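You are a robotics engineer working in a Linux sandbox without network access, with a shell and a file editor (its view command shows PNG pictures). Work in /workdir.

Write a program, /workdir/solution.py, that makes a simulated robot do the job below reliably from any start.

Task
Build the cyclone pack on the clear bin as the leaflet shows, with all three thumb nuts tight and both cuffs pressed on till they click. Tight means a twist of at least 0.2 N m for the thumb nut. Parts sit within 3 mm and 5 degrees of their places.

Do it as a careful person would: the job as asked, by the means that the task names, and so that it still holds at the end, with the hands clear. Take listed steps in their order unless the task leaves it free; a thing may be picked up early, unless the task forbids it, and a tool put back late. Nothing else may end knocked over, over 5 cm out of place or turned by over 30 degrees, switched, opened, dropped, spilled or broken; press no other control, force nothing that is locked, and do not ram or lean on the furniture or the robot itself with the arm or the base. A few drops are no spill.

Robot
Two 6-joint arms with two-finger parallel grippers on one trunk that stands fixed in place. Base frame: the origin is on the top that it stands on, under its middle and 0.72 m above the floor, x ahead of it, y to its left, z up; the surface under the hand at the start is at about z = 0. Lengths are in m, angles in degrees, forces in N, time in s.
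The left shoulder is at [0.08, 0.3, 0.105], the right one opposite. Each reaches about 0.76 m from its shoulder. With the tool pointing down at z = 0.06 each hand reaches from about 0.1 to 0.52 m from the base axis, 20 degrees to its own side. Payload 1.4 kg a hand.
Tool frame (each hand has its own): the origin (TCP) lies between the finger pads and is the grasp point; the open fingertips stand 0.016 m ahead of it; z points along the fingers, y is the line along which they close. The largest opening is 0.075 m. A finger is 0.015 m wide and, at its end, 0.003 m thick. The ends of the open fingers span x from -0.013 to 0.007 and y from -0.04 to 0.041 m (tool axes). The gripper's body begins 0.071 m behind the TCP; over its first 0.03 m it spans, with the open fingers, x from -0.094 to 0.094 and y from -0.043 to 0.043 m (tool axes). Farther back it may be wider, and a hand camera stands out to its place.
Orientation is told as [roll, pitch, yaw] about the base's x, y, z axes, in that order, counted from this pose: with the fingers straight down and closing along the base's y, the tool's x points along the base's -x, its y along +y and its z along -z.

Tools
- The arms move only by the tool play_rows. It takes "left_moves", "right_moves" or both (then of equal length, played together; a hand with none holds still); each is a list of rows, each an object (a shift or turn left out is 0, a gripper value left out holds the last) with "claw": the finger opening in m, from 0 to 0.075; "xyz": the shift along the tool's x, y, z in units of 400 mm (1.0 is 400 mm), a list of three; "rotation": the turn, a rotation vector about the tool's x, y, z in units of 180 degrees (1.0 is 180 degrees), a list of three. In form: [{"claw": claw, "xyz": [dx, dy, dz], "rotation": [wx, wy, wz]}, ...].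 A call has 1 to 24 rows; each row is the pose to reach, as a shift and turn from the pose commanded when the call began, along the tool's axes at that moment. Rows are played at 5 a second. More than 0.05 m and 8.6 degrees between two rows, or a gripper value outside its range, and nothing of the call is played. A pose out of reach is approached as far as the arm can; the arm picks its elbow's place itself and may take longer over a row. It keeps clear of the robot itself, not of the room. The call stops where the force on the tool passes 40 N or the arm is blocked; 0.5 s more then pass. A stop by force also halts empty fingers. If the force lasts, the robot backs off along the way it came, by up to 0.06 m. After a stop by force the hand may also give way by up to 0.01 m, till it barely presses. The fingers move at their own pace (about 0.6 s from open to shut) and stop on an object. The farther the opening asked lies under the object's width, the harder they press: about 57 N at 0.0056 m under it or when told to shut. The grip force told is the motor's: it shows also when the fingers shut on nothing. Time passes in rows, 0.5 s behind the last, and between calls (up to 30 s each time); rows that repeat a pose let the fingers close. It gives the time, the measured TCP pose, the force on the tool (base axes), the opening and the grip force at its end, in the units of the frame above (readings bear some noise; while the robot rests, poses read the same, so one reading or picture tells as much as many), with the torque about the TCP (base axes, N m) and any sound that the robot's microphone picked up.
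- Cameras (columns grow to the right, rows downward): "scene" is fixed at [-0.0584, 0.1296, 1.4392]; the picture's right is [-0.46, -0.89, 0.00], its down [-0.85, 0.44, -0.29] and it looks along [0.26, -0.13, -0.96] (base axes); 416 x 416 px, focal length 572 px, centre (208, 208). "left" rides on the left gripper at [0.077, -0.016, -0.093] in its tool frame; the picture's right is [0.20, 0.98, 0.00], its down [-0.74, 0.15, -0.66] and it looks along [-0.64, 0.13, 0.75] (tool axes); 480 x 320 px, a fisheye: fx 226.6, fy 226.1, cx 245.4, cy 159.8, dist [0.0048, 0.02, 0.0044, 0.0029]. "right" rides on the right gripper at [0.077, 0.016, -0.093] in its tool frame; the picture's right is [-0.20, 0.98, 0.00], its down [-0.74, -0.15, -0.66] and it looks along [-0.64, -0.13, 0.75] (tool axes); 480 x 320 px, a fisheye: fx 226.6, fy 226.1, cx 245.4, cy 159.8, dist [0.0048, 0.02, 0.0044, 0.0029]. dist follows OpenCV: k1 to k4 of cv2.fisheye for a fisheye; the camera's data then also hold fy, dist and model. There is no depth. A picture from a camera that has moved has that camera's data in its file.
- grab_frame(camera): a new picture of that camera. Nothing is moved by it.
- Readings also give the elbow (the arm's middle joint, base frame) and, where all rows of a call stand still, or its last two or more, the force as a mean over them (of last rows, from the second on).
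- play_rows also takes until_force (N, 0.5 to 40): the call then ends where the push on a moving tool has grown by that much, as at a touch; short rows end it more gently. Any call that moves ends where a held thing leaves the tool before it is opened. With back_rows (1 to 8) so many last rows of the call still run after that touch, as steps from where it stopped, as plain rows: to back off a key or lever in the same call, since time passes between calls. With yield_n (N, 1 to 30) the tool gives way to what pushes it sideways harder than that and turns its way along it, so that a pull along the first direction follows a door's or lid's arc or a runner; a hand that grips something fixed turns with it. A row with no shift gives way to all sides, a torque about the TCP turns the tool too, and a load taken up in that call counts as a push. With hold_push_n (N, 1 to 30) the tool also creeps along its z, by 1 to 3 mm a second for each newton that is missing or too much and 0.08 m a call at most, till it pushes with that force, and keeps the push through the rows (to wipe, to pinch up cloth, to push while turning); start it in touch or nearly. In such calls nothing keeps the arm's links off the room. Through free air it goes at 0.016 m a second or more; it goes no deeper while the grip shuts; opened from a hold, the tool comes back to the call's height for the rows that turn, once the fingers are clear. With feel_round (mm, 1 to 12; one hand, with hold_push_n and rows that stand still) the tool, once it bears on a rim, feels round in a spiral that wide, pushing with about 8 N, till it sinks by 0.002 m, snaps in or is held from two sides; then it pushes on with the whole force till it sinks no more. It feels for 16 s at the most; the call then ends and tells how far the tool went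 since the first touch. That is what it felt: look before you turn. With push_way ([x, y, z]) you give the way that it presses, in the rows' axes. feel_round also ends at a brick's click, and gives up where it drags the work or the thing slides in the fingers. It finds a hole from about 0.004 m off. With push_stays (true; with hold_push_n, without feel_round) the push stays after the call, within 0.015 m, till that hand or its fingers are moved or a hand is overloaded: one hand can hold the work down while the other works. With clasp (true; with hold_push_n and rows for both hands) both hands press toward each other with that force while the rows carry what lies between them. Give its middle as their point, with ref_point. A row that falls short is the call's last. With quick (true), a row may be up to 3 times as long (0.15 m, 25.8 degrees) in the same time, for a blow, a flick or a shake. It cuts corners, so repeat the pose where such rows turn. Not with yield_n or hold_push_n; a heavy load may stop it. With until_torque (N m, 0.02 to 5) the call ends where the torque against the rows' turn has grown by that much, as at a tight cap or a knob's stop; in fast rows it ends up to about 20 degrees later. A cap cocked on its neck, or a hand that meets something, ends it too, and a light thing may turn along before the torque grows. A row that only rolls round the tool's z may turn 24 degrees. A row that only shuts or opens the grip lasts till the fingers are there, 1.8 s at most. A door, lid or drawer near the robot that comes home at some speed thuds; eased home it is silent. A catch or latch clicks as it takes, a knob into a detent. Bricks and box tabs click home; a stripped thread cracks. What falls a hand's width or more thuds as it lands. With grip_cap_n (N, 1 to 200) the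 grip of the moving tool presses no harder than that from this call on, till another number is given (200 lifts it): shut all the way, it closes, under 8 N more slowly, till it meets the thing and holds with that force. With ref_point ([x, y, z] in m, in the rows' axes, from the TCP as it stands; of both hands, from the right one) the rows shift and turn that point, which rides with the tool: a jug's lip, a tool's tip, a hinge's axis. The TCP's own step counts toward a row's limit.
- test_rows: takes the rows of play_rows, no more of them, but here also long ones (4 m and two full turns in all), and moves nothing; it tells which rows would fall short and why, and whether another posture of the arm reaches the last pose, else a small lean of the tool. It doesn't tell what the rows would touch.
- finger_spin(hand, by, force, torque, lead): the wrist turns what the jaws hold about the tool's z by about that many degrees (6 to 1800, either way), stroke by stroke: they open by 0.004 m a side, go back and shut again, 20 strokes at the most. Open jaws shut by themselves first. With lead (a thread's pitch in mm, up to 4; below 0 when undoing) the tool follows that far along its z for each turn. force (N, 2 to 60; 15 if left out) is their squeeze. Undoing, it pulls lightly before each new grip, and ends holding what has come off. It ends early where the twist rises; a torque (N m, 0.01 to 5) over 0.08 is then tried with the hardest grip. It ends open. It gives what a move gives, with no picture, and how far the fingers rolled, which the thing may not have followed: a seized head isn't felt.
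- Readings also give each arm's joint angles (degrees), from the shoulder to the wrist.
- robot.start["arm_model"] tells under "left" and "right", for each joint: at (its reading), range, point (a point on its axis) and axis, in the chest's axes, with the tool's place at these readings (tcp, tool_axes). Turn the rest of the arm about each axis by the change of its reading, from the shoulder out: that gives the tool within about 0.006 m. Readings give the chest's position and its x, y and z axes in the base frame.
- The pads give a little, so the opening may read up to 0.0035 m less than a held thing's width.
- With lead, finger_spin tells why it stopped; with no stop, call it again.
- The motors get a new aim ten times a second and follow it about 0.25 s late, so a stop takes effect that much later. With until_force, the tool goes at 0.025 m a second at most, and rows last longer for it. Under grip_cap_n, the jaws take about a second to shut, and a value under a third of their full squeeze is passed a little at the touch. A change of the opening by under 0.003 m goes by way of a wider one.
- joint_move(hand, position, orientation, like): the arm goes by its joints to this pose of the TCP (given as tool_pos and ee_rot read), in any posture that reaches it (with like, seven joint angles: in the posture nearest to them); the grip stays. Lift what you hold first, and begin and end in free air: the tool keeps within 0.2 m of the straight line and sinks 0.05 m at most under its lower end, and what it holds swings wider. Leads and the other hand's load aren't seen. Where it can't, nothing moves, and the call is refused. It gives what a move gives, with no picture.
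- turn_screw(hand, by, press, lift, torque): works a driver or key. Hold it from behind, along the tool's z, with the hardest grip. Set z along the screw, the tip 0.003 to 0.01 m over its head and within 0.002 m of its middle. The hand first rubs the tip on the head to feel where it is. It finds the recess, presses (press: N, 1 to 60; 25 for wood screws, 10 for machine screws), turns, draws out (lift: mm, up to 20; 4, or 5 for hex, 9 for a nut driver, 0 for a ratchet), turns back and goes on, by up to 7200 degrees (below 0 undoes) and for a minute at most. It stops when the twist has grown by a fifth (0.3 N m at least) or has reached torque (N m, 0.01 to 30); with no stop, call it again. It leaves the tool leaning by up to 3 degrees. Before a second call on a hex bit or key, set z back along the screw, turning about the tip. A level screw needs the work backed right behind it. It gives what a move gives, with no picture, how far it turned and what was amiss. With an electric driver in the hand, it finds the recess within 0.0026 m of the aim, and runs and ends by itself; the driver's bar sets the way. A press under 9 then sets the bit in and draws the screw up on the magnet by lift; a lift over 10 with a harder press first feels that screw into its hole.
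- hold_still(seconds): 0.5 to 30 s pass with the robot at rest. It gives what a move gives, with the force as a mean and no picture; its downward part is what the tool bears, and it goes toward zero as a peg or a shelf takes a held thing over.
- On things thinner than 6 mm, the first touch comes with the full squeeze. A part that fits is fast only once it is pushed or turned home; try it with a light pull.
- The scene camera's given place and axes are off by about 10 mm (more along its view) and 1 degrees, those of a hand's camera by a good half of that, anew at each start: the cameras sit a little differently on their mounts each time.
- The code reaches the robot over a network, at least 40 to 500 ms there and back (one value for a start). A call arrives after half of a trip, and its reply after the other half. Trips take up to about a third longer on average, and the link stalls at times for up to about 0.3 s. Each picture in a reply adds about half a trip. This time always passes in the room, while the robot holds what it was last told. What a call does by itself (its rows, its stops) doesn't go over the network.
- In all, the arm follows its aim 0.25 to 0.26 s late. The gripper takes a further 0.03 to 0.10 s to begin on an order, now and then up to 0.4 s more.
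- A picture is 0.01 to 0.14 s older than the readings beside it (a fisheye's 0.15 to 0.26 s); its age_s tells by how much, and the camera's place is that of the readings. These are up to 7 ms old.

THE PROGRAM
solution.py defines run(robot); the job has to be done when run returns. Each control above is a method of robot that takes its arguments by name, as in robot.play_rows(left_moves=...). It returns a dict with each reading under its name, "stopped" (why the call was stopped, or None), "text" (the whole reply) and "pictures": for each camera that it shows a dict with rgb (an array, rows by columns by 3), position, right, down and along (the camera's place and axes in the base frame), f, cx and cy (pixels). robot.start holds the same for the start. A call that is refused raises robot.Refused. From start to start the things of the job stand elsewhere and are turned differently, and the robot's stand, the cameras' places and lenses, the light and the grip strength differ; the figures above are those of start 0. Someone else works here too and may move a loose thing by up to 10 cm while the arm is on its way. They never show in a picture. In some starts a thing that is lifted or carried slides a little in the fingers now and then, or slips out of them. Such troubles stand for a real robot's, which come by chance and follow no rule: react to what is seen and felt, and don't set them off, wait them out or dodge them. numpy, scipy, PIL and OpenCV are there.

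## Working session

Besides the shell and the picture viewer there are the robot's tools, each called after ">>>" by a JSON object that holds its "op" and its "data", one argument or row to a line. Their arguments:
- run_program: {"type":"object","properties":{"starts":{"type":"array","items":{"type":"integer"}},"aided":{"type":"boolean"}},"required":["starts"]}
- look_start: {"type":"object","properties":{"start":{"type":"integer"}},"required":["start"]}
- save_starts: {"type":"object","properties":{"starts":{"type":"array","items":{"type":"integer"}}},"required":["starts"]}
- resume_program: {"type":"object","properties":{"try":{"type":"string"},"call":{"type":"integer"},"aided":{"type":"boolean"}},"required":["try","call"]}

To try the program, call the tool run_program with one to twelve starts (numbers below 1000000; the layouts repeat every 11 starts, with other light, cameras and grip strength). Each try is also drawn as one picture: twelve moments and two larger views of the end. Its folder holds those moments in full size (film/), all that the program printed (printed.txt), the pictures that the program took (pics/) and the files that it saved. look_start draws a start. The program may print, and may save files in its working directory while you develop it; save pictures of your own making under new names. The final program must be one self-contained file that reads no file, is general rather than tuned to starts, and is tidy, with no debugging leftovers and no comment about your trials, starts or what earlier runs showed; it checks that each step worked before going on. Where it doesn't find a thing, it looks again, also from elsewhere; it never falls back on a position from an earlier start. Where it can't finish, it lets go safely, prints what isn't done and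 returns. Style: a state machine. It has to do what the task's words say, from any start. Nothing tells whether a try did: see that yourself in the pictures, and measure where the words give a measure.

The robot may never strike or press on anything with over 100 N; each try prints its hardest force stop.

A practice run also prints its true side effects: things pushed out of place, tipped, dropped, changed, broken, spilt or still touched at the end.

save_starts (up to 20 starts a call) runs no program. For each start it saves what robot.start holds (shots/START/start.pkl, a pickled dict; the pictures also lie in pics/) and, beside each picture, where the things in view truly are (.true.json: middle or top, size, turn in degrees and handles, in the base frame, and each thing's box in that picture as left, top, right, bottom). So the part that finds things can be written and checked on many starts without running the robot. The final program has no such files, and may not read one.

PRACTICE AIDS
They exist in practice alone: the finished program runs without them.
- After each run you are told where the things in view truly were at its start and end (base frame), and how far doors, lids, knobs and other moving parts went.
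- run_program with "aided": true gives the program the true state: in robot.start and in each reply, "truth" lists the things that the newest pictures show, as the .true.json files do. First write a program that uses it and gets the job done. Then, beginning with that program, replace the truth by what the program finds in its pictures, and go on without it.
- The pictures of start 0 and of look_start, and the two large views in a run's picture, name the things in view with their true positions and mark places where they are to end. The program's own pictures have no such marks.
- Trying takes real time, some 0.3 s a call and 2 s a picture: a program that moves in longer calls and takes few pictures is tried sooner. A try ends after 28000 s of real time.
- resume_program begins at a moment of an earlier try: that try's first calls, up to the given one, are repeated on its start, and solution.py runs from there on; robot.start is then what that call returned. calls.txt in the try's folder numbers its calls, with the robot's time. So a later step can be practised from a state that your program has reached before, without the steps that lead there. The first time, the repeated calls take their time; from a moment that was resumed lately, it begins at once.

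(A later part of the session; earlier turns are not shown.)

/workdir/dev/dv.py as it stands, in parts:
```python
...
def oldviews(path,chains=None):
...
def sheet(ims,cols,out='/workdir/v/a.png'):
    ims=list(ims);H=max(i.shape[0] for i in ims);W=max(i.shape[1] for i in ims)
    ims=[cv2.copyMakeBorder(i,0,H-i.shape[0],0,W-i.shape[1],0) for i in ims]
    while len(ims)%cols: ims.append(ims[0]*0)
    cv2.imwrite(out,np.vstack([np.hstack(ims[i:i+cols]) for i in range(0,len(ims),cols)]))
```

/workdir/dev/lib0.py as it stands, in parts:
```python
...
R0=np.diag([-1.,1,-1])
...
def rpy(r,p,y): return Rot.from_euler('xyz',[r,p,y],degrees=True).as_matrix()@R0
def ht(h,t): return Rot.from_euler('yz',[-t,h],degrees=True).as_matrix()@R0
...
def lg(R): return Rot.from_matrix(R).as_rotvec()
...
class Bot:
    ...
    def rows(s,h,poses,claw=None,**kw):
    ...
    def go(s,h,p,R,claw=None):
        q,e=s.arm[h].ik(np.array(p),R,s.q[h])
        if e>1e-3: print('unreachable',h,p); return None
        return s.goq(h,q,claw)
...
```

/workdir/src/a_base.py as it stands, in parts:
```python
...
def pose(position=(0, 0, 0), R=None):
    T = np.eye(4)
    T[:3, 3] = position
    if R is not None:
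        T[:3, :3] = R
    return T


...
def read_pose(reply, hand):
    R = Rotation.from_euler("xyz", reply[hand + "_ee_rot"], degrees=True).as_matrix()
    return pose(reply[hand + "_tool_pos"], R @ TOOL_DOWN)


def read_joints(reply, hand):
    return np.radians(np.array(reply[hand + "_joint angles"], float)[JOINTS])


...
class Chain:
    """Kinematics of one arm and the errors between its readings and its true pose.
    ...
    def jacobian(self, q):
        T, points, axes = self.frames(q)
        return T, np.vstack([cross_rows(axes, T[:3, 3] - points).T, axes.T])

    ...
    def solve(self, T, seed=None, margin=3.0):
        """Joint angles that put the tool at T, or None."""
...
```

>>> {"op": "run_program", "data": {
  "starts": [0,3]
}}

```text
start 0: the program ran to its end; ended at 118 s after 91 calls; force stops 0; side effects: none; picture: runs/006_start0/film.png
truly, at the start (base frame, m): red dust tube middle [0.243, 0.09, 0.039], turned -56.0 degrees; mesh shroud middle [0.147, 0.116, 0.026], turned 93.0 degrees; black cone carrier middle [0.256, 0.241, 0.022], turned -174.0 degrees; purple cone middle [0.373, -0.118, 0.022], turned 17.0 degrees; purple cone middle [0.137, -0.222, 0.022], turned 64.0 degrees; purple cone middle [0.243, -0.34, 0.022], turned 123.0 degrees; purple cone middle [0.189, -0.209, 0.022], turned 9.0 degrees; purple cone middle [0.237, -0.285, 0.022], turned 178.0 degrees; purple cone middle [0.487, -0.354, 0.022], turned -19.0 degrees; orange gasket middle [0.476, 0.255, 0.008], turned -90.0 degrees; grey vortex plate middle [0.416, -0.245, 0.018], turned -90.0 degrees; white pleated filter middle [0.15, -0.078, 0.016], turned 153.0 degrees; blue foam sleeve middle [0.131, 0.013, 0.016], turned 73.0 degrees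; purple filter lid middle [0.571, -0.216, 0.03], turned 86.0 degrees; thumb nut middle [0.334, 0.092, 0.008], turned 107.0 degrees; thumb nut middle [0.53, -0.003, 0.008], turned -124.0 degrees
truly, at the end (base frame, m): red dust tube middle [0.243, 0.09, 0.039], turned -56.0 degrees; mesh shroud middle [0.147, 0.116, 0.026], turned 93.0 degrees; black cone carrier middle [0.256, 0.241, 0.022], turned -174.0 degrees; purple cone middle [0.373, -0.118, 0.022], turned 17.0 degrees; purple cone middle [0.137, -0.222, 0.022], turned 64.0 degrees; purple cone middle [0.243, -0.34, 0.022], turned 123.0 degrees; purple cone middle [0.189, -0.209, 0.022], turned 9.0 degrees; purple cone middle [0.237, -0.285, 0.022], turned 178.0 degrees; purple cone middle [0.487, -0.354, 0.022], turned -19.0 degrees; orange gasket middle [0.476, 0.255, 0.008], turned -90.0 degrees; grey vortex plate middle [0.416, -0.245, 0.018], turned -90.0 degrees; white pleated filter middle [0.15, -0.078, 0.016], turned 153.0 degrees; blue foam sleeve middle [0.131, 0.013, 0.016], turned 73.0 degrees; purple filter lid middle [0.571, -0.216, 0.03], turned 86.0 degrees; thumb nut middle [0.334, 0.092, 0.008], turned 107.0 degrees; thumb nut middle [0.53, -0.003, 0.008], turned -124.0 degrees
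time: 101.4
left_tool_pos: [0.3031, 0.2494, 0.201]
left_ee_rot: [-0.1, -25.5, -0.5]
left_force: [1.5, -0.4, 1.8]
left_moment: [-0.03, 0.0, -0.04]
left_opening: 0.0748
left_gripper_force: 0.0
left_joint angles: [13.4, -16.2, 0.0, 101.8, 69.5, 95.5, 11.7]
left_elbow: [0.008, 0.3137, 0.3579]
right_tool_pos: [0.397, -0.2962, 0.1219]
right_ee_rot: [0.4, 1.3, 0.1]
right_force: [0.1, -0.1, 0.0]
right_moment: [0.03, -0.02, 0.01]
right_opening: 0.0749
right_gripper_force: 0.1
right_joint angles: [0.4, 25.8, 0.0, 73.7, 81.8, 89.6, 0.3]
right_elbow: [0.1965, -0.2967, 0.3411]
chest position: [-0.0, 0.0001, 0.1049]
chest axes: [[1.0, 0.0001, 0.0], [-0.0001, 1.0, 0.0], [0.0, 0.0, 1.0]]
time: 102.3
left_tool_pos: [0.2994, 0.2497, 0.204]
left_ee_rot: [0.1, -25.0, -0.3]
left_force: [-1.0, 1.0, -0.6]
left_moment: [-0.03, -0.03, -0.07]
left_opening: 0.0748
left_gripper_force: 0.0
left_joint angles: [13.6, -16.2, 0.0, 101.0, 70.9, 95.7, 12.1]
left_elbow: [0.0076, 0.3147, 0.3582]
right_tool_pos: [0.397, -0.2965, 0.1219]
right_ee_rot: [0.4, 1.3, 0.0]
right_force: [0.6, -0.4, -0.7]
right_moment: [-0.01, 0.02, -0.01]
right_opening: 0.0749
right_gripper_force: 0.1
right_joint angles: [0.4, 25.8, 0.0, 73.7, 81.8, 89.6, 0.3]
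right_elbow: [0.1965, -0.2967, 0.3411]
chest position: [-0.0, 0.0001, 0.1049]
chest axes: [[1.0, 0.0, 0.0], [0.0, 1.0, 0.0], [0.0, 0.0, 1.0]]
time: 103.4
left_tool_pos: [0.3601, 0.0332, 0.1991]
left_ee_rot: [0.3, -29.9, -39.2]
left_force: [-3.2, 2.2, -2.4]
left_moment: [-0.02, 0.02, 0.0]
left_opening: 0.0748
left_gripper_force: 0.1
left_joint angles: [42.0, 12.4, 0.0, 76.0, 61.7, 91.7, 2.4]
left_elbow: [0.1191, 0.2451, 0.3623]
right_tool_pos: [0.3969, -0.2968, 0.1219]
right_ee_rot: [0.4, 1.3, 0.0]
right_force: [-0.5, 0.6, 0.1]
right_moment: [-0.01, 0.03, 0.02]
right_opening: 0.0749
right_gripper_force: 0.1
right_joint angles: [0.3, 25.8, 0.0, 73.7, 81.8, 89.6, 0.3]
right_elbow: [0.1965, -0.2967, 0.3411]
chest position: [-0.0, 0.0001, 0.1049]
chest axes: [[1.0, -0.0001, 0.0], [0.0001, 1.0, 0.0], [0.0, 0.0, 1.0]]

start 3: the program ran to its end; ended at 113 s after 91 calls; force stops 0; side effects: none; picture: runs/006_start3/film.png
truly, at the start (base frame, m): red dust tube middle [0.162, 0.144, 0.039], turned 137.0 degrees; mesh shroud middle [0.128, -0.087, 0.026], turned 125.0 degrees; black cone carrier middle [0.289, 0.282, 0.022], turned -76.0 degrees; purple cone middle [0.192, -0.218, 0.022], turned -130.0 degrees; purple cone middle [0.499, 0.126, 0.022], turned -86.0 degrees; purple cone middle [0.35, 0.147, 0.022], turned 44.0 degrees; purple cone middle [0.359, 0.087, 0.022], turned 16.0 degrees; purple cone middle [0.248, 0.046, 0.022], turned -156.0 degrees; purple cone middle [0.45, 0.123, 0.022], turned -42.0 degrees; orange gasket middle [0.474, 0.253, 0.008], turned -95.0 degrees; grey vortex plate middle [0.435, -0.264, 0.018], turned -90.0 degrees; white pleated filter middle [0.308, -0.273, 0.016], turned -43.0 degrees; blue foam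 sleeve middle [0.401, -0.139, 0.016], turned -107.0 degrees; purple filter lid middle [0.623, -0.277, 0.03], turned -23.0 degrees; thumb nut middle [0.278, 0.115, 0.008], turned 106.0 degrees; thumb nut middle [0.514, -0.032, 0.008], turned -17.0 degrees
truly, at the end (base frame, m): red dust tube middle [0.162, 0.144, 0.039], turned 137.0 degrees; black cone carrier middle [0.289, 0.282, 0.022], turned -76.0 degrees; purple cone middle [0.499, 0.126, 0.022], turned -86.0 degrees; purple cone middle [0.35, 0.147, 0.022], turned 44.0 degrees; purple cone middle [0.359, 0.087, 0.022], turned 16.0 degrees; purple cone middle [0.248, 0.046, 0.022], turned -156.0 degrees; purple cone middle [0.45, 0.123, 0.022], turned -42.0 degrees; orange gasket middle [0.474, 0.253, 0.008], turned -95.0 degrees; grey vortex plate middle [0.435, -0.264, 0.018], turned -90.0 degrees; white pleated filter middle [0.308, -0.273, 0.016], turned -43.0 degrees; blue foam sleeve middle [0.401, -0.139, 0.016], turned -107.0 degrees; purple filter lid middle [0.623, -0.277, 0.03], turned -23.0 degrees; thumb nut middle [0.278, 0.115, 0.008], turned 106.0 degrees; thumb nut middle [0.514, -0.032, 0.008], turned -17.0 degrees; thumb nut middle [0.531, -0.115, 0.008], turned 57.0 degrees; green inlet cuff middle [0.235, -0.021, 0.018], turned 90.0 degrees
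time: 96.5
left_tool_pos: [0.3017, 0.2493, 0.2001]
left_ee_rot: [0.1, -24.9, -0.5]
left_force: [1.3, -1.7, 1.7]
left_moment: [0.04, -0.02, 0.01]
left_opening: 0.075
left_gripper_force: 0.0
left_joint angles: [13.4, -16.0, 0.0, 101.8, 69.9, 95.5, 11.7]
left_elbow: [0.0099, 0.3097, 0.3584]
right_tool_pos: [0.3945, -0.2961, 0.1263]
right_ee_rot: [0.3, 1.6, 0.2]
right_force: [-0.5, -0.9, -0.4]
right_moment: [-0.02, 0.0, 0.03]
right_opening: 0.0752
right_gripper_force: 0.0
right_joint angles: [0.5, 25.6, 0.0, 73.1, 82.9, 89.7, 0.4]
right_elbow: [0.194, -0.2982, 0.3443]
chest position: [-0.0, 0.0, 0.1053]
chest axes: [[1.0, 0.0001, 0.0], [-0.0001, 1.0, 0.0], [0.0, 0.0, 1.0]]
time: 97.3
left_tool_pos: [0.2999, 0.2493, 0.2033]
left_ee_rot: [0.1, -24.8, -0.3]
left_force: [-0.1, 0.7, -1.2]
left_moment: [0.03, -0.06, -0.01]
left_opening: 0.075
left_gripper_force: 0.1
left_joint angles: [13.6, -16.0, 0.0, 100.9, 70.9, 95.6, 12.1]
left_elbow: [0.0099, 0.3097, 0.3584]
right_tool_pos: [0.3946, -0.2965, 0.1261]
right_ee_rot: [0.3, 1.6, 0.1]
right_force: [0.1, 0.4, -0.7]
right_moment: [0.0, 0.0, -0.04]
right_opening: 0.0752
right_gripper_force: 0.1
right_joint angles: [0.4, 25.6, 0.0, 73.1, 82.9, 89.7, 0.3]
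right_elbow: [0.194, -0.2982, 0.3443]
chest position: [-0.0, 0.0, 0.1053]
chest axes: [[1.0, 0.0, 0.0], [0.0, 1.0, 0.0], [0.0, 0.0, 1.0]]
time: 98.4
left_tool_pos: [0.3601, 0.0323, 0.2002]
left_ee_rot: [0.1, -30.0, -39.5]
left_force: [-3.7, 2.6, -4.6]
left_moment: [-0.03, -0.01, 0.0]
left_opening: 0.075
left_gripper_force: 0.1
left_joint angles: [42.1, 12.5, 0.0, 75.8, 61.7, 91.4, 2.2]
left_elbow: [0.12, 0.2475, 0.3609]
right_tool_pos: [0.3946, -0.2969, 0.1262]
right_ee_rot: [0.3, 1.6, 0.0]
right_force: [2.2, 0.1, -0.4]
right_moment: [0.03, -0.01, 0.02]
right_opening: 0.0752
right_gripper_force: 0.0
right_joint angles: [0.3, 25.6, 0.0, 73.1, 82.9, 89.7, 0.3]
right_elbow: [0.194, -0.2982, 0.3443]
chest position: [-0.0, 0.0, 0.1053]
chest axes: [[1.0, -0.0001, 0.0], [0.0001, 1.0, 0.0], [0.0, 0.0, 1.0]]
```

```bash
cd /workdir; cat > dev/f2.py <<'E'
from dv import *
import matplotlib
E
python3 -c "import matplotlib" ; cat > dev/f2.py <<'E'
from dv import *
def fine(c,r,h):
    q=read_joints(r,h);T=read_pose(r,h);now,J=c.jacobian(q);w=np.r_[[1/0.00004]*3,[1/0.0005]*3]
    A=np.vstack([J*w[:,None],np.eye(6)/0.0005]);b=np.r_[gap(now,T)*w,np.zeros(6)]
    d=np.linalg.lstsq(A,b,rcond=None)[0];return q+d,np.degrees(d)
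for s in (0,3):
    log=pickle.load(open(f'runs/006_start{s}/log.pkl','rb'));st=log[0][2];c=Chain(st['arm_model']['left'],np.array(st['chest position']))
    qp=None;D=[]
    for i,(k,cm,r) in enumerate(log[1:]):
        q,d=fine(c,r,'left');D.append(d)
        if k=='move': qc=c.solve(pose(cm[1][0],cm[1][1]),q)
        if qp is not None and (s==0 and (i<42 or i>80) or i>80 or 10<i<22): print(i,k,r['time'],'cmd step',np.degrees(qc-qcp).round(2),'step',np.degrees(q-qp).round(2),'lag',np.degrees(qc-q).round(2),r['left_force'])
        qp=q;qcp=qc
    print(np.mean(D,0).round(3),np.std(D,0).round(3))
E
python3 dev/f2.py
```

```text
1 move 3.7 cmd step [ 42.23  24.47 -23.28  -6.17   1.11   1.93] step [ 42.42  23.87 -22.11  -6.51   1.29   2.  ] lag [-0.42  0.48 -1.19  0.37 -0.25 -0.27] [-0.2, -0.2, 0.6]
2 hold 5.3 cmd step [0. 0. 0. 0. 0. 0.] step [ 0.04 -0.01 -0.02  0.   -0.09 -0.03] lag [-0.46  0.49 -1.16  0.37 -0.15 -0.24] [-1.0, 0.7, -1.6]
3 hold 6.9 cmd step [0. 0. 0. 0. 0. 0.] step [0. 0. 0. 0. 0. 0.] lag [-0.46  0.49 -1.16  0.37 -0.15 -0.24] [-1.3, 1.9, -1.4]
4 hold 8.5 cmd step [0. 0. 0. 0. 0. 0.] step [ 0.    0.01 -0.02 -0.01 -0.    0.  ] lag [-0.46  0.48 -1.14  0.38 -0.15 -0.24] [0.2, 1.5, -0.9]
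5 move 9.8 cmd step [-0.11 -0.25 -0.21  0.33  0.52  0.32] step [-0.2  -0.01 -0.38  0.05  0.01 -0.01] lag [-0.36  0.24 -0.97  0.66  0.35  0.09] [-1.2, 0.5, 0.0]
6 move 10.6 cmd step [-0.19 -0.13 -0.18  0.28  0.3   0.5 ] step [-0.34  0.01 -0.78  0.6   0.42  0.53] lag [-0.21  0.11 -0.37  0.34  0.24  0.06] [1.4, -1.9, 1.6]
7 move 11.9 cmd step [-0.16 -0.2  -0.3   0.58  0.49  0.42] step [ 0.01  0.02 -0.07  0.41  0.71  0.34] lag [-0.37 -0.11 -0.59  0.52  0.02  0.13] [-1.3, 1.2, -1.1]
8 move 12.8 cmd step [-0.16 -0.13 -0.29  0.41  0.25  0.45] step [-0.25 -0.05 -0.75  0.65  0.08  0.39] lag [-0.28 -0.2  -0.14  0.28  0.18  0.19] [2.3, -1.7, 1.8]
9 move 14.0 cmd step [-0.26 -0.22 -0.28  0.22  0.41  0.38] step [-0.33 -0.36  0.22 -0.08  0.23  0.26] lag [-0.2  -0.06 -0.64  0.58  0.36  0.32] [0.1, -0.2, 0.1]
10 move 14.9 cmd step [-0.11 -0.23 -0.27  0.44  0.3   0.54] step [-0.04 -0.27 -0.21  0.35  0.38  0.63] lag [-0.27 -0.02 -0.7   0.66  0.28  0.22] [2.0, -2.5, 0.9]
11 hold 17.5 cmd step [0. 0. 0. 0. 0. 0.] step [-0.01  0.02  0.01  0.02 -0.   -0.  ] lag [-0.26 -0.04 -0.7   0.64  0.29  0.23] [0.8, 0.0, 1.8]
12 move 18.8 cmd step [-0.2  -0.2  -0.25  0.26  0.53  0.47] step [-0.08 -0.09 -0.11  0.23  0.88  0.61] lag [-0.39 -0.15 -0.84  0.67 -0.07  0.09] [0.0, 0.2, -0.7]
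13 move 19.6 cmd step [ 0.15  0.1   0.23 -0.49 -0.53 -0.31] step [ 0.02 -0.02  0.04 -0.22 -0.26  0.05] lag [-0.25 -0.03 -0.65  0.41 -0.34 -0.27] [0.1, -1.1, 0.2]
14 move 20.8 cmd step [ 0.14  0.23  0.26 -0.59 -0.26 -0.39] step [ 0.13  0.18 -0.52  0.1  -0.42 -0.46] lag [-0.24  0.02  0.13 -0.27 -0.18 -0.21] [-0.6, -0.2, 0.8]
15 move 21.7 cmd step [ 0.28  0.19  0.22 -0.21 -0.47 -0.57] step [ 0.11 -0.03  0.32 -0.44 -0.22 -0.41] lag [-0.07  0.23  0.02 -0.04 -0.43 -0.36] [1.2, -0.7, 1.1]
16 move 22.9 cmd step [ 0.27  0.28  0.23 -0.3  -0.51 -0.28] step [ 0.35  0.25  0.18 -0.16 -0.59 -0.3 ] lag [-0.16  0.26  0.08 -0.17 -0.34 -0.35] [-0.2, 0.5, -0.8]
17 move 23.8 cmd step [ 0.27  0.11  0.27 -0.27 -0.35 -0.33] step [ 0.17  0.07  0.02 -0.04 -0.21 -0.29] lag [-0.06  0.3   0.32 -0.4  -0.49 -0.39] [-0.5, 0.4, -0.4]
18 move 25.0 cmd step [ 0.24  0.14  0.18 -0.2  -0.3  -0.37] step [ 0.2   0.13  0.29 -0.17 -0.26 -0.32] lag [-0.02  0.31  0.21 -0.44 -0.53 -0.44] [0.0, -0.3, 1.0]
19 move 25.8 cmd step [ 0.12  0.23  0.18 -0.49 -0.46 -0.37] step [-0.06  0.18  0.69 -1.06 -0.74 -0.55] lag [ 0.16  0.36 -0.31  0.13 -0.26 -0.27] [-2.1, 0.7, -1.2]
20 move 27.1 cmd step [-0.11  0.15 -0.25  0.48 -0.25 -0.35] step [ 0.1   0.01 -0.02  0.08 -0.08 -0.28] lag [-0.06  0.5  -0.54  0.53 -0.43 -0.35] [0.1, 0.7, 0.2]
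21 move 27.9 cmd step [-0.18  0.23 -0.19  0.43 -0.54 -0.49] step [-0.08  0.38 -0.3   0.47 -0.49 -0.59] lag [-0.16  0.35 -0.43  0.49 -0.47 -0.25] [-1.5, 1.3, -0.7]
22 hold 30.5 cmd step [0. 0. 0. 0. 0. 0.] step [0. 0. 0. 0. 0. 0.] lag [-0.16  0.35 -0.43  0.49 -0.47 -0.25] [-1.7, 1.3, -0.7]
23 move 31.8 cmd step [-0.17  0.19 -0.17  0.24 -0.28 -0.31] step [-0.09  0.36 -0.18  0.57 -0.28 -0.22] lag [-0.24  0.18 -0.42  0.17 -0.47 -0.34] [-0.3, 0.8, -1.0]
24 move 32.6 cmd step [-0.16  0.16 -0.22  0.59 -0.51 -0.52] step [-0.2  -0.01  0.04  0.12 -0.53 -0.47] lag [-0.2   0.35 -0.67  0.64 -0.46 -0.39] [-0.4, -0.1, -1.3]
25 move 33.8 cmd step [-0.25  0.22 -0.28  0.48 -0.4  -0.23] step [-0.22  0.07 -0.05  0.13 -0.32 -0.48] lag [-0.23  0.51 -0.9   0.98 -0.53 -0.14] [-1.1, 0.4, -0.5]
26 move 34.7 cmd step [-0.2   0.14 -0.13  0.4  -0.51 -0.32] step [-0.34  0.18 -0.26  0.63 -0.79 -0.24] lag [-0.09  0.47 -0.77  0.76 -0.26 -0.22] [-0.9, 0.2, -0.5]
27 move 35.9 cmd step [-0.25  0.21 -0.13  0.59 -0.36 -0.32] step [-0.13  0.24 -0.35  0.56 -0.3  -0.39] lag [-0.22  0.43 -0.56  0.79 -0.32 -0.14] [-1.5, 0.1, 0.0]
28 move 36.8 cmd step [ 0.22 -0.24  0.21 -0.32  0.36  0.58] step [ 0.25  0.03 -0.2   0.36  0.24  0.31] lag [-0.25  0.16 -0.15  0.11 -0.2   0.13] [3.9, -1.3, 2.6]
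29 move 38.0 cmd step [ 0.14 -0.3   0.25 -0.34  0.46  0.35] step [-0.09  0.06 -0.07  0.06 -0.02  0.29] lag [-0.02 -0.19  0.17 -0.29  0.28  0.19] [-0.9, 0.9, -0.5]
30 move 39.0 cmd step [ 0.18 -0.2   0.1  -0.4   0.59  0.31] step [ 0.1  -0.09  0.08 -0.38  0.79  0.51] lag [ 0.06 -0.31  0.2  -0.31  0.08 -0.01] [2.8, -3.0, 2.6]
31 move 40.3 cmd step [ 0.25 -0.19  0.14 -0.56  0.21  0.32] step [ 0.34 -0.13  0.15 -0.56  0.23  0.11] lag [-0.02 -0.37  0.18 -0.31  0.06  0.2 ] [0.8, -0.3, 1.0]
32 move 41.1 cmd step [ 0.3  -0.15  0.27 -0.44  0.52  0.45] step [ 0.07  0.03 -0.04  0.01  0.2   0.36] lag [ 0.21 -0.56  0.49 -0.76  0.38  0.3 ] [-0.2, 0.2, 0.1]
33 hold 43.7 cmd step [0. 0. 0. 0. 0. 0.] step [-0.   -0.01 -0.01  0.   -0.01 -0.05] lag [ 0.21 -0.55  0.5  -0.76  0.39  0.35] [-0.7, -0.7, -0.4]
34 move 45.0 cmd step [ 0.17 -0.25  0.11 -0.38  0.35  0.39] step [ 0.23 -0.25  0.28 -0.68  0.57  0.57] lag [ 0.15 -0.55  0.32 -0.46  0.17  0.17] [1.2, -0.6, 1.0]
35 move 45.8 cmd step [ 0.13 -0.14  0.21 -0.36  0.52  0.44] step [ 0.01 -0.42  0.8  -0.88  0.31  0.19] lag [ 0.27 -0.27 -0.27  0.06  0.38  0.43] [0.4, 0.2, 0.8]
36 move 47.0 cmd step [ 0.25  0.21 -0.22 -0.21 -0.27 -0.47] step [ 0.3   0.06 -0.56  0.1  -0.02  0.04] lag [ 0.23 -0.13  0.07 -0.25  0.13 -0.08] [-0.9, 0.7, -1.2]
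37 move 47.9 cmd step [ 0.21  0.13 -0.29 -0.26 -0.4  -0.26] step [ 0.48  0.04 -0.06 -0.17 -0.05 -0.01] lag [-0.04 -0.04 -0.15 -0.34 -0.22 -0.33] [0.1, 1.4, -0.3]
38 move 49.1 cmd step [ 0.24  0.16 -0.13 -0.22 -0.27 -0.28] step [ 0.12  0.15 -0.16 -0.24 -0.46 -0.41] lag [ 0.08 -0.04 -0.12 -0.32 -0.03 -0.19] [-0.2, 0.7, -0.8]
39 move 50.0 cmd step [ 0.21  0.19 -0.29 -0.58 -0.52 -0.47] step [ 0.12  0.02  0.02 -0.67 -0.29 -0.32] lag [ 0.17  0.14 -0.43 -0.23 -0.26 -0.35] [0.1, 1.2, 0.5]
40 move 51.2 cmd step [ 0.27  0.29 -0.1  -0.25 -0.34 -0.24] step [ 0.4   0.13 -0.03 -0.59 -0.28 -0.28] lag [ 0.04  0.3  -0.51  0.11 -0.33 -0.3 ] [0.1, 0.9, -0.7]
41 move 52.0 cmd step [ 0.22  0.15 -0.15 -0.32 -0.24 -0.5 ] step [ 0.25  0.03 -0.06 -0.11 -0.   -0.4 ] lag [ 0.01  0.43 -0.6  -0.1  -0.56 -0.41] [-0.5, 1.0, -1.4]
81 move 100.2 cmd step [-0.12  0.16  0.15  0.5   0.34 -0.23] step [-0.16  0.35 -0.12  0.79  0.43 -0.18] lag [-0.24  0.25 -0.15  0.32  0.24 -0.21] [-3.7, 2.4, -2.9]
82 move 101.4 cmd step [-29.52 -29.06  26.92   7.17   4.57  14.24] step [-29.81 -28.58  26.51   6.98   4.64  13.49] lag [ 0.04 -0.23  0.26  0.52  0.16  0.54] [1.5, -0.4, 1.8]
83 move 102.3 cmd step [-0.    0.35 -1.44  1.09 -0.   -0.  ] step [ 0.21 -0.05 -0.82  1.43  0.22  0.41] lag [-0.16  0.16 -0.35  0.18 -0.06  0.12] [-1.0, 1.0, -0.6]
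84 move 103.4 cmd step [ 28.81  28.95 -25.31  -9.23  -4.51 -10.27] step [ 28.47  28.68 -24.95  -9.21  -4.    -9.64] lag [ 0.17  0.43 -0.71  0.16 -0.57 -0.5 ] [-3.2, 2.2, -2.4]
85 move 104.5 cmd step [ -0.     2.62 -10.58   7.95  -0.    -0.  ] step [ 0.01  1.86 -9.07  6.77 -0.18 -0.37] lag [ 0.16  1.2  -2.21  1.35 -0.39 -0.13] [-2.7, 0.6, -1.4]
86 move 105.5 cmd step [ 0.   -2.62 10.58 -7.95  0.    0.  ] step [-0.02 -1.53  8.74 -6.63 -0.09 -0.19] lag [ 0.18  0.1  -0.38  0.02 -0.3   0.06] [3.2, -2.1, 2.2]
87 move 107.2 cmd step [  0.     2.62 -10.58   7.95   0.     0.  ] step [  0.24   2.16 -10.22   7.54   0.08   0.01] lag [-0.05  0.56 -0.73  0.44 -0.38  0.05] [-1.0, 1.8, -1.6]
88 move 108.8 cmd step [ 0.   -2.62 10.58 -7.95  0.   -0.  ] step [ 0.06 -1.62  9.44 -7.27  0.02  0.08] lag [-0.11 -0.44  0.41 -0.25 -0.4  -0.03] [2.8, -2.1, 3.4]
89 move 113.4 cmd step [  0.     2.62 -10.58   7.95  -0.     0.  ] step [-0.19  1.93 -9.64  7.16 -0.12 -0.09] lag [ 0.08  0.26 -0.53  0.54 -0.28  0.07] [-1.2, 0.7, -1.4]
90 move 118.1 cmd step [-0.   -2.62 10.58 -7.95 -0.   -0.  ] step [ 0.2  -2.27 10.13 -7.23  0.09  0.11] lag [-0.12 -0.1  -0.09 -0.18 -0.38 -0.04] [2.5, -1.3, 2.3]
[ 0.008 -0.002 -0.021 -0.006  0.     0.01 ] [0.03  0.028 0.022 0.025 0.021 0.019]
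11 hold 17.0 cmd step [0. 0. 0. 0. 0. 0.] step [ 0.03 -0.02 -0.01  0.02  0.05  0.01] lag [-0.21 -0.59  0.24  0.    0.2  -0.03] [0.2, 0.0, -0.7]
12 move 18.1 cmd step [-0.2  -0.2  -0.25  0.26  0.53  0.47] step [-0.28 -0.24 -0.26  0.38  0.4   0.33] lag [-0.13 -0.55  0.25 -0.11  0.32  0.11] [0.7, 0.1, -0.8]
13 move 18.9 cmd step [ 0.16  0.1   0.23 -0.49 -0.53 -0.31] step [ 0.04 -0.05  0.11 -0.21 -0.2   0.02] lag [-0.02 -0.4   0.37 -0.39 -0.01 -0.22] [1.9, -0.6, 2.2]
14 move 20.1 cmd step [ 0.14  0.23  0.26 -0.58 -0.26 -0.39] step [ 0.04  0.02  0.36 -0.6  -0.29 -0.22] lag [ 0.08 -0.2   0.27 -0.38  0.02 -0.39] [-1.3, 0.7, 0.0]
15 move 20.9 cmd step [ 0.28  0.18  0.22 -0.21 -0.47 -0.57] step [ 0.2  -0.01  0.01 -0.3  -0.27 -0.61] lag [ 0.16  0.    0.48 -0.29 -0.18 -0.35] [0.4, -0.4, 0.0]
16 move 22.1 cmd step [ 0.27  0.28  0.23 -0.3  -0.51 -0.28] step [ 0.24  0.31  0.35 -0.17 -0.54 -0.39] lag [ 0.19 -0.04  0.35 -0.42 -0.15 -0.25] [-0.1, -1.1, 1.5]
17 move 23.1 cmd step [ 0.27  0.11  0.27 -0.27 -0.35 -0.33] step [ 0.22  0.01  0.27 -0.42 -0.4  -0.31] lag [ 0.24  0.07  0.35 -0.26 -0.1  -0.26] [-2.9, 1.8, -3.5]
18 move 24.2 cmd step [ 0.24  0.14  0.18 -0.2  -0.3  -0.37] step [ 0.45  0.24  0.02  0.01 -0.32 -0.26] lag [ 0.03 -0.04  0.51 -0.47 -0.09 -0.37] [-0.8, -0.1, 0.4]
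19 move 25.1 cmd step [ 0.12  0.23  0.18 -0.49 -0.46 -0.37] step [ 0.1   0.01  0.47 -0.72 -0.19 -0.41] lag [ 0.05  0.18  0.21 -0.24 -0.36 -0.33] [0.1, 0.0, 0.6]
20 move 26.2 cmd step [-0.11  0.15 -0.25  0.48 -0.25 -0.35] step [-0.04  0.42 -0.2   0.52 -0.41 -0.52] lag [-0.03 -0.08  0.16 -0.28 -0.2  -0.17] [-0.8, 0.4, -1.4]
21 move 27.0 cmd step [-0.18  0.23 -0.19  0.43 -0.54 -0.49] step [-0.14 -0.02  0.03 -0.02 -0.48 -0.11] lag [-0.07  0.17 -0.06  0.17 -0.26 -0.54] [-0.7, 0.5, 0.4]
81 move 95.4 cmd step [-0.12  0.16  0.15  0.5   0.34 -0.23] step [-0.27  0.09  0.38  0.22  0.21 -0.5 ] lag [ 0.12  0.55 -0.1   0.32  0.44  0.09] [0.2, -0.4, 1.4]
82 move 96.5 cmd step [-29.54 -29.06  26.9    7.19   4.56  14.22] step [-29.38 -28.04  26.43   7.49   4.85  13.86] lag [-0.04 -0.47  0.37  0.02  0.14  0.44] [1.3, -1.7, 1.7]
83 move 97.3 cmd step [ 0.    0.35 -1.44  1.09  0.    0.  ] step [ 0.14  0.02 -0.83  1.    0.14  0.35] lag [-0.18 -0.14 -0.24  0.11  0.    0.09] [-0.1, 0.7, -1.2]
84 move 98.4 cmd step [ 28.83  28.95 -25.29  -9.24  -4.51 -10.25] step [ 28.48  28.48 -25.16  -9.17  -4.22  -9.89] lag [ 0.16  0.33 -0.37  0.03 -0.28 -0.28] [-3.7, 2.6, -4.6]
85 move 99.4 cmd step [ -0.     2.6  -10.54   7.94  -0.    -0.  ] step [  0.21   2.55 -10.41   7.72  -0.01  -0.04] lag [-0.04  0.39 -0.5   0.25 -0.27 -0.23] [-2.7, 2.7, -2.3]
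86 move 100.3 cmd step [ 0.   -2.6  10.54 -7.94  0.    0.  ] step [ 0.03 -1.8   9.85 -7.35  0.03  0.03] lag [-0.08 -0.42  0.19 -0.34 -0.3  -0.26] [2.2, -1.7, 1.7]
87 move 101.9 cmd step [  0.     2.6  -10.54   7.94   0.     0.  ] step [ -0.14   2.09 -10.35   7.66  -0.11  -0.12] lag [ 0.07  0.1   0.   -0.06 -0.19 -0.14] [-2.3, 1.8, -2.7]
88 move 103.5 cmd step [-0.   -2.6  10.54 -7.94 -0.   -0.  ] step [ 0.05 -1.8   9.64 -7.26 -0.01  0.03] lag [ 0.02 -0.71  0.9  -0.74 -0.18 -0.17] [0.8, -2.1, 1.2]
89 move 108.1 cmd step [ -0.     2.6  -10.54   7.94  -0.     0.  ] step [ 0.04  1.8  -9.7   7.3   0.02 -0.04] lag [-0.02  0.09  0.06 -0.1  -0.19 -0.13] [-0.8, 0.9, -2.3]
90 move 112.7 cmd step [ 0.   -2.6  10.54 -7.94  0.   -0.  ] step [-0.04 -1.87  9.87 -7.43 -0.02  0.04] lag [ 0.02 -0.64  0.73 -0.6  -0.18 -0.17] [-0.4, -0.5, -0.2]
[-0.008  0.022  0.014 -0.014  0.    -0.003] [0.029 0.029 0.024 0.021 0.019 0.021]Traceback (most recent call last):
  File "<string>", line 1, in <module>
    import matplotlib
ModuleNotFoundError: No module named 'matplotlib'
```

```bash
cd /workdir; cat > dev/f1.py <<'E'
def run(robot):
    b=Bot(robot); rng=np.random.default_rng(1); a=b.arm['left']
    b.go('left',[0.33,0.3,0.2],ht(0,25))
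    b.go('left',[0.36,0.03,0.2],ht(-40,30))
    def show(tag,r):
        p,R=b.cmd['left'];print(tag,r['time'],((np.array(r['left_tool_pos'])-p)*1e3).round(1),np.degrees(lg(rpy(*r['left_ee_rot'])@R.T)).round(1),r['left_force'])
    def mv(tag,d,n,**kw):
        p,R=b.cmd['left']; show(tag,b.rows('left',[(p+np.array(d)*1e-3*(k+1)/n,R) for k in range(n)],**kw))
    for k in range(6): mv('zero1',[0,0,0],1)
    for k in range(4): mv('zero8',[0,0,0],8)
    for k in range(8): mv('0.05mm',[0,0,-0.05],1)
    for k in range(8): mv('0.3mm',[0,0,-0.3],1)
    for k in range(8): mv('1mm',[0,0,-1],1)
    for k in range(8): mv('1mm uf',[0,0,-1],1,until_force=20)
    for k in range(6): mv('4mm/8',[0,0,4],8)
    for k in range(6): mv('4mm/8 uf',[0,0,-4],8,until_force=20)
    for k in range(6): mv('4mm/1',[0,0,4],1)
    for k in range(6): mv('4mm/1 uf',[0,0,-4],1,until_force=20)
    for k in range(6): mv('4mm/2 yield',[0,0,4],2,yield_n=20)
    for k in range(6):
        p,R=b.cmd['left'];p=p+[0,0,-0.004];b.cmd['left']=(p,R)
        show('jm',robot.joint_move(hand='left',position=list(p),orientation=list(Rot.from_matrix(R@R0).as_euler('xyz',degrees=True))))
    for k in range(6):
        p,R=b.cmd['left']
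        show('jm0',robot.joint_move(hand='left',position=list(p),orientation=list(Rot.from_matrix(R@R0).as_euler('xyz',degrees=True))))
E
cat dev/lib0.py dev/f1.py > solution.py
```

```text
(no output)
```

>>> {"op": "run_program", "data": {
  "starts": [0],
  "aided": true
}}

```text
start 0: the program ran to its end; ended at 98 s after 86 calls; force stops 0; side effects: none; picture: runs/007_start0/film.png
truly, at the start (base frame, m): red dust tube middle [0.243, 0.09, 0.039], turned -56.0 degrees; mesh shroud middle [0.147, 0.116, 0.026], turned 93.0 degrees; black cone carrier middle [0.256, 0.241, 0.022], turned -174.0 degrees; purple cone middle [0.373, -0.118, 0.022], turned 17.0 degrees; purple cone middle [0.137, -0.222, 0.022], turned 64.0 degrees; purple cone middle [0.243, -0.34, 0.022], turned 123.0 degrees; purple cone middle [0.189, -0.209, 0.022], turned 9.0 degrees; purple cone middle [0.237, -0.285, 0.022], turned 178.0 degrees; purple cone middle [0.487, -0.354, 0.022], turned -19.0 degrees; orange gasket middle [0.476, 0.255, 0.008], turned -90.0 degrees; grey vortex plate middle [0.416, -0.245, 0.018], turned -90.0 degrees; white pleated filter middle [0.15, -0.078, 0.016], turned 153.0 degrees; blue foam sleeve middle [0.131, 0.013, 0.016], turned 73.0 degrees; purple filter lid middle [0.571, -0.216, 0.03], turned 86.0 degrees; thumb nut middle [0.334, 0.092, 0.008], turned 107.0 degrees; thumb nut middle [0.53, -0.003, 0.008], turned -124.0 degrees
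truly, at the end (base frame, m): red dust tube middle [0.243, 0.09, 0.039], turned -56.0 degrees; mesh shroud middle [0.147, 0.116, 0.026], turned 93.0 degrees; black cone carrier middle [0.256, 0.241, 0.022], turned -174.0 degrees; purple cone middle [0.373, -0.118, 0.022], turned 17.0 degrees; purple cone middle [0.137, -0.222, 0.022], turned 64.0 degrees; purple cone middle [0.243, -0.34, 0.022], turned 123.0 degrees; purple cone middle [0.189, -0.209, 0.022], turned 9.0 degrees; purple cone middle [0.237, -0.285, 0.022], turned 178.0 degrees; purple cone middle [0.487, -0.354, 0.022], turned -19.0 degrees; orange gasket middle [0.476, 0.255, 0.008], turned -90.0 degrees; grey vortex plate middle [0.416, -0.245, 0.018], turned -90.0 degrees; white pleated filter middle [0.15, -0.078, 0.016], turned 153.0 degrees; blue foam sleeve middle [0.131, 0.013, 0.016], turned 73.0 degrees; purple filter lid middle [0.571, -0.216, 0.03], turned 86.0 degrees; thumb nut middle [0.334, 0.092, 0.008], turned 107.0 degrees; thumb nut middle [0.53, -0.003, 0.008], turned -124.0 degrees
 ] [-0.9, 0.6, -0.8]
4mm/8 51.2 [ 0.   0.3 -0.7] [ 0.  -0.1  0.1] [-0.3, 1.4, -1.8]
4mm/8 53.5 [-0.6  0.7  0. ] [ 0.  -0.1  0.1] [-1.7, 0.5, -2.0]
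4mm/8 55.7 [-0.1  0.2 -0.3] [ 0.1 -0.1  0.1] [-1.2, 0.1, -0.7]
4mm/8 58.0 [0.1 0.4 0. ] [ 0.  -0.1  0.1] [-1.1, 0.3, -1.3]
4mm/8 uf 60.2 [-0.6  0.3  0.1] [ 0.3  0.2 -0.1] [1.5, -1.4, 0.7]
4mm/8 uf 62.5 [-0.4 -0.4 -0.4] [ 0.3  0.3 -0.1] [1.0, -0.9, 1.9]
4mm/8 uf 64.7 [ 0.6  0.2 -2.5] [0.5 0.4 0. ] [-1.2, 0.9, -1.2]
4mm/8 uf 66.9 [ 0.   0.3 -1.7] [ 0.4  0.3 -0.1] [2.6, -1.9, 2.1]
4mm/8 uf 69.2 [-0.1 -0.1 -2.5] [ 0.4  0.3 -0.1] [0.5, -0.6, 1.3]
4mm/8 uf 71.4 [-0.4  0.3 -1.3] [0.4 0.3 0. ] [2.1, -1.7, 1.4]
4mm/1 72.3 [-0.7  0.7 -3.8] [0.4 0.3 0. ] [-0.5, 0.5, 0.0]
4mm/1 73.1 [-0.5  0.2 -3. ] [0.2 0.1 0. ] [-1.9, 0.6, -0.4]
4mm/1 73.9 [ 0.3 -0.   0. ] [-0.1 -0.2  0.1] [-1.2, 1.2, -0.7]
4mm/1 74.8 [-0.7  0.3 -0.5] [ 0.  -0.1 -0. ] [-0.7, 1.2, -1.4]
4mm/1 75.6 [-1.  -0.1 -0.6] [ 0.  -0.1 -0. ] [-2.0, 1.6, -1.8]
4mm/1 76.5 [-0.6  0.3 -1.1] [ 0.  -0.1 -0. ] [-1.6, 0.5, -1.2]
4mm/1 uf 77.3 [-0.5  0.2  0.6] [ 0.1 -0.1 -0. ] [-0.2, -0.9, 0.5]
4mm/1 uf 78.1 [-0.7  0.3 -0.6] [ 0.3  0.3 -0.1] [0.8, -1.0, 1.9]
4mm/1 uf 79.0 [-0.4 -0.5 -0.4] [ 0.3  0.2 -0.1] [1.3, -1.0, 2.0]
4mm/1 uf 79.8 [-0.7 -0.7 -2.8] [ 0.4  0.3 -0.2] [2.1, -1.7, 1.5]
4mm/1 uf 80.7 [-1.4 -0.5 -2.1] [ 0.4  0.3 -0.2] [2.1, -2.0, 2.5]
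4mm/1 uf 81.5 [-0.4 -0.5 -1.5] [ 0.3  0.3 -0.1] [1.4, -0.2, 1.1]
4mm/2 yield 82.5 [-0.7 -0.8 -3.9] [ 0.3  0.3 -0.2] [0.2, 0.7, 0.0]
4mm/2 yield 83.6 [-0.8 -0.5 -2.7] [ 0.2  0.1 -0.1] [-0.8, -0.6, -0.4]
4mm/2 yield 84.6 [-0.7 -0.6 -1.7] [ 0.1 -0.1 -0. ] [-0.1, 0.9, -1.4]
4mm/2 yield 85.7 [-0.7 -0.  -1.1] [ 0.1 -0.1 -0. ] [0.9, -0.7, -0.9]
4mm/2 yield 86.7 [-0.7 -0.2 -0.3] [ 0.  -0.1 -0. ] [-1.2, 2.0, -1.4]
4mm/2 yield 87.7 [-0.7 -0.1 -0.9] [ 0.1 -0.1 -0. ] [-2.0, 1.5, -1.5]
jm 88.6 [0.3 0.7 1.8] [0. 0. 0.] [2.0, -2.4, 1.2]
jm 89.4 [0.2 0.6 0.4] [0.2 0.2 0. ] [2.7, -3.3, 2.6]
jm 90.3 [-0.3  0.2 -1.4] [0.5 0.4 0. ] [0.5, -1.0, 1.1]
jm 91.1 [ 0.4  0.5 -1.3] [0.4 0.3 0. ] [2.4, -2.9, 2.1]
jm 92.0 [ 0.2 -0.  -1.4] [0.5 0.4 0. ] [1.3, -0.5, 0.8]
jm 92.8 [ 0.   0.2 -1. ] [0.4 0.3 0. ] [1.4, -2.0, 1.1]
jm0 93.7 [ 0.   0.2 -1.1] [0.5 0.4 0. ] [0.8, -1.0, 0.5]
jm0 94.5 [ 0.   0.2 -1.1] [0.5 0.4 0. ] [0.3, -1.3, 0.9]
jm0 95.3 [-0.1  0.2 -1.1] [0.5 0.4 0. ] [0.6, -1.0, 2.1]
jm0 96.2 [-0.1  0.2 -1.1] [0.5 0.4 0. ] [1.4, -0.9, 1.6]
jm0 97.0 [-0.1  0.2 -1.1] [0.5 0.4 0. ] [0.7, -0.4, 0.8]
jm0 97.9 [-0.1  0.3 -1.1] [0.5 0.4 0. ] [0.0, -0.4, -0.1]
```

```bash
cd /workdir; cat runs/007_start0/printed.txt | head -50
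```

```text
zero1 4.5 [-3.1 -1.1 -1.8] [ 0.2  0.2 -0.2] [-1.4, 0.9, -1.1]
zero1 5.4 [-3.1 -1.1 -1.8] [ 0.2  0.2 -0.2] [-0.8, 1.0, -0.7]
zero1 6.2 [-3.1 -1.1 -1.8] [ 0.2  0.2 -0.2] [-1.0, 0.6, -1.2]
zero1 7.0 [-3.1 -1.1 -1.8] [ 0.2  0.2 -0.2] [-1.5, 1.1, 0.0]
zero1 7.9 [-3.1 -1.1 -1.8] [ 0.2  0.2 -0.2] [-0.6, 1.2, -0.4]
zero1 8.7 [-3.  -1.2 -1.7] [ 0.2  0.2 -0.2] [-1.1, 1.6, 0.0]
zero8 11.0 [-3.  -1.2 -1.7] [ 0.2  0.2 -0.2] [0.3, 0.7, -0.5]
zero8 13.2 [-3.  -1.3 -1.6] [ 0.2  0.2 -0.2] [-1.8, 1.5, -0.2]
zero8 15.4 [-2.9 -1.3 -1.6] [ 0.2  0.2 -0.2] [-0.3, 1.6, -1.6]
zero8 17.7 [-2.9 -1.4 -1.5] [ 0.1  0.2 -0.2] [-0.6, 0.9, -1.4]
0.05mm 18.5 [-2.9 -1.4 -1.4] [ 0.1  0.2 -0.2] [-1.4, 0.9, 0.1]
0.05mm 19.3 [-2.9 -1.4 -1.4] [ 0.1  0.2 -0.2] [-0.3, 0.6, -0.4]
0.05mm 20.2 [-2.9 -1.4 -1.3] [ 0.1  0.2 -0.2] [-1.3, 0.6, 1.0]
0.05mm 21.0 [-2.9 -1.4 -1.3] [ 0.1  0.2 -0.2] [0.5, 0.6, -0.9]
0.05mm 21.9 [-2.9 -1.4 -1.2] [ 0.1  0.2 -0.2] [-0.8, 1.7, -1.2]
0.05mm 22.7 [-2.8 -1.4 -1.2] [ 0.1  0.2 -0.2] [-0.6, 0.7, 0.1]
0.05mm 23.5 [-2.8 -1.5 -1. ] [ 0.1  0.2 -0.2] [-1.2, 1.9, -0.3]
0.05mm 24.4 [-2.8 -1.5 -1. ] [ 0.1  0.2 -0.2] [-0.9, 0.7, -1.1]
0.3mm 25.2 [-2.4 -1.  -0.9] [ 0.1  0.2 -0.1] [-0.7, 1.3, -0.8]
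0.3mm 26.1 [-2.3 -0.8 -0.5] [ 0.1  0.2 -0.1] [-0.4, -0.1, -1.2]
0.3mm 26.9 [-1.8 -0.7 -0.3] [ 0.1  0.2 -0.1] [-0.6, 1.8, -1.5]
0.3mm 27.7 [-1.8 -0.7  0.1] [ 0.1  0.2 -0.1] [-0.4, 0.3, -0.9]
0.3mm 28.6 [-1.6 -0.7  0.5] [0.1 0.1 0. ] [-0.1, -0.6, 0.4]
0.3mm 29.4 [-1.8 -0.9  0.7] [ 0.1  0.2 -0.1] [-0.1, -0.7, 1.1]
0.3mm 30.2 [-1.5 -0.5  1.1] [0.1 0.2 0. ] [0.3, -0.2, 1.0]
0.3mm 31.1 [-1.6 -0.6  1.3] [0.1 0.2 0. ] [0.5, -0.5, 0.7]
1mm 31.9 [-1.4 -0.5 -1.2] [0.2 0.2 0. ] [0.1, -1.1, 1.5]
1mm 32.8 [-1.1 -0.8 -1.3] [0.2 0.2 0. ] [0.5, -0.4, 1.6]
1mm 33.6 [-1.1 -0.8 -0.3] [0.2 0.2 0. ] [0.7, -0.2, 1.1]
1mm 34.4 [-1.3 -1.3 -0.8] [ 0.2  0.2 -0.1] [3.0, -3.4, 2.9]
1mm 35.3 [-1.3 -1.3 -1.4] [ 0.3  0.3 -0.1] [1.2, -0.9, 1.1]
1mm 36.1 [-1.  -0.9 -1.9] [0.3 0.4 0. ] [1.7, -0.7, 1.1]
1mm 37.0 [-0.7 -1.1 -1.4] [0.3 0.3 0. ] [0.3, -1.3, 0.8]
1mm 37.8 [-1.  -0.8 -1.6] [0.3 0.4 0. ] [0.4, -1.4, 1.6]
1mm uf 38.7 [-1.2 -0.6 -2. ] [0.3 0.4 0. ] [1.6, -1.6, 0.9]
1mm uf 39.5 [-1.  -0.4 -1.1] [0.3 0.4 0. ] [-0.2, -0.2, 0.9]
1mm uf 40.4 [-0.6 -0.2 -1.6] [0.3 0.4 0. ] [1.8, -2.4, 2.4]
1mm uf 41.2 [-1.1 -0.  -1.9] [0.3 0.4 0. ] [-2.5, 1.0, -0.7]
1mm uf 42.0 [-0.8 -0.4 -1.3] [0.3 0.3 0. ] [0.4, -0.6, 1.4]
1mm uf 42.9 [-1.3 -0.6 -1.6] [0.3 0.4 0. ] [1.5, -0.6, 0.6]
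1mm uf 43.7 [-1.4  0.1 -2.4] [0.3 0.3 0. ] [2.7, -3.1, 2.1]
1mm uf 44.5 [-1.7 -0.4 -3.1] [0.3 0.4 0. ] [0.7, -1.9, 0.5]
4mm/8 46.8 [-0.4 -1.  -1.8] [0.1 0.1 0. ] [-0.2, 0.5, -1.1]
4mm/8 49.0 [ 0.  -0.  -0.5] [-0.1 -0.1  0. ] [-0.9, 0.6, -0.8]
4mm/8 51.2 [ 0.   0.3 -0.7] [ 0.  -0.1  0.1] [-0.3, 1.4, -1.8]
4mm/8 53.5 [-0.6  0.7  0. ] [ 0.  -0.1  0.1] [-1.7, 0.5, -2.0]
4mm/8 55.7 [-0.1  0.2 -0.3] [ 0.1 -0.1  0.1] [-1.2, 0.1, -0.7]
4mm/8 58.0 [0.1 0.4 0. ] [ 0.  -0.1  0.1] [-1.1, 0.3, -1.3]
4mm/8 uf 60.2 [-0.6  0.3  0.1] [ 0.3  0.2 -0.1] [1.5, -1.4, 0.7]
4mm/8 uf 62.5 [-0.4 -0.4 -0.4] [ 0.3  0.3 -0.1] [1.0, -0.9, 1.9]
```

```bash
cd /workdir; cat > dev/h1.py <<'E'
from dv import *
st,ch,V=oldviews('runs/005_start0/log.pkl')
L=[v for v in V if v.hand=='left'][-5:]
print([v.opening for v in L])
ims=[]
for v in (L[0],L[1],L[2],L[4]):
    im=v.rgb[100:320,70:410,::-1];im=(255*(im/255.)**0.5).astype(np.uint8);im=cv2.resize(im,None,fx=2.5,fy=2.5,interpolation=cv2.INTER_CUBIC);ims.append(im)
sheet(ims,2)
E
python3 dev/h1.py
```

```text
[0.0748, 0.0501, 0.03, 0.0153, 0.0]
```

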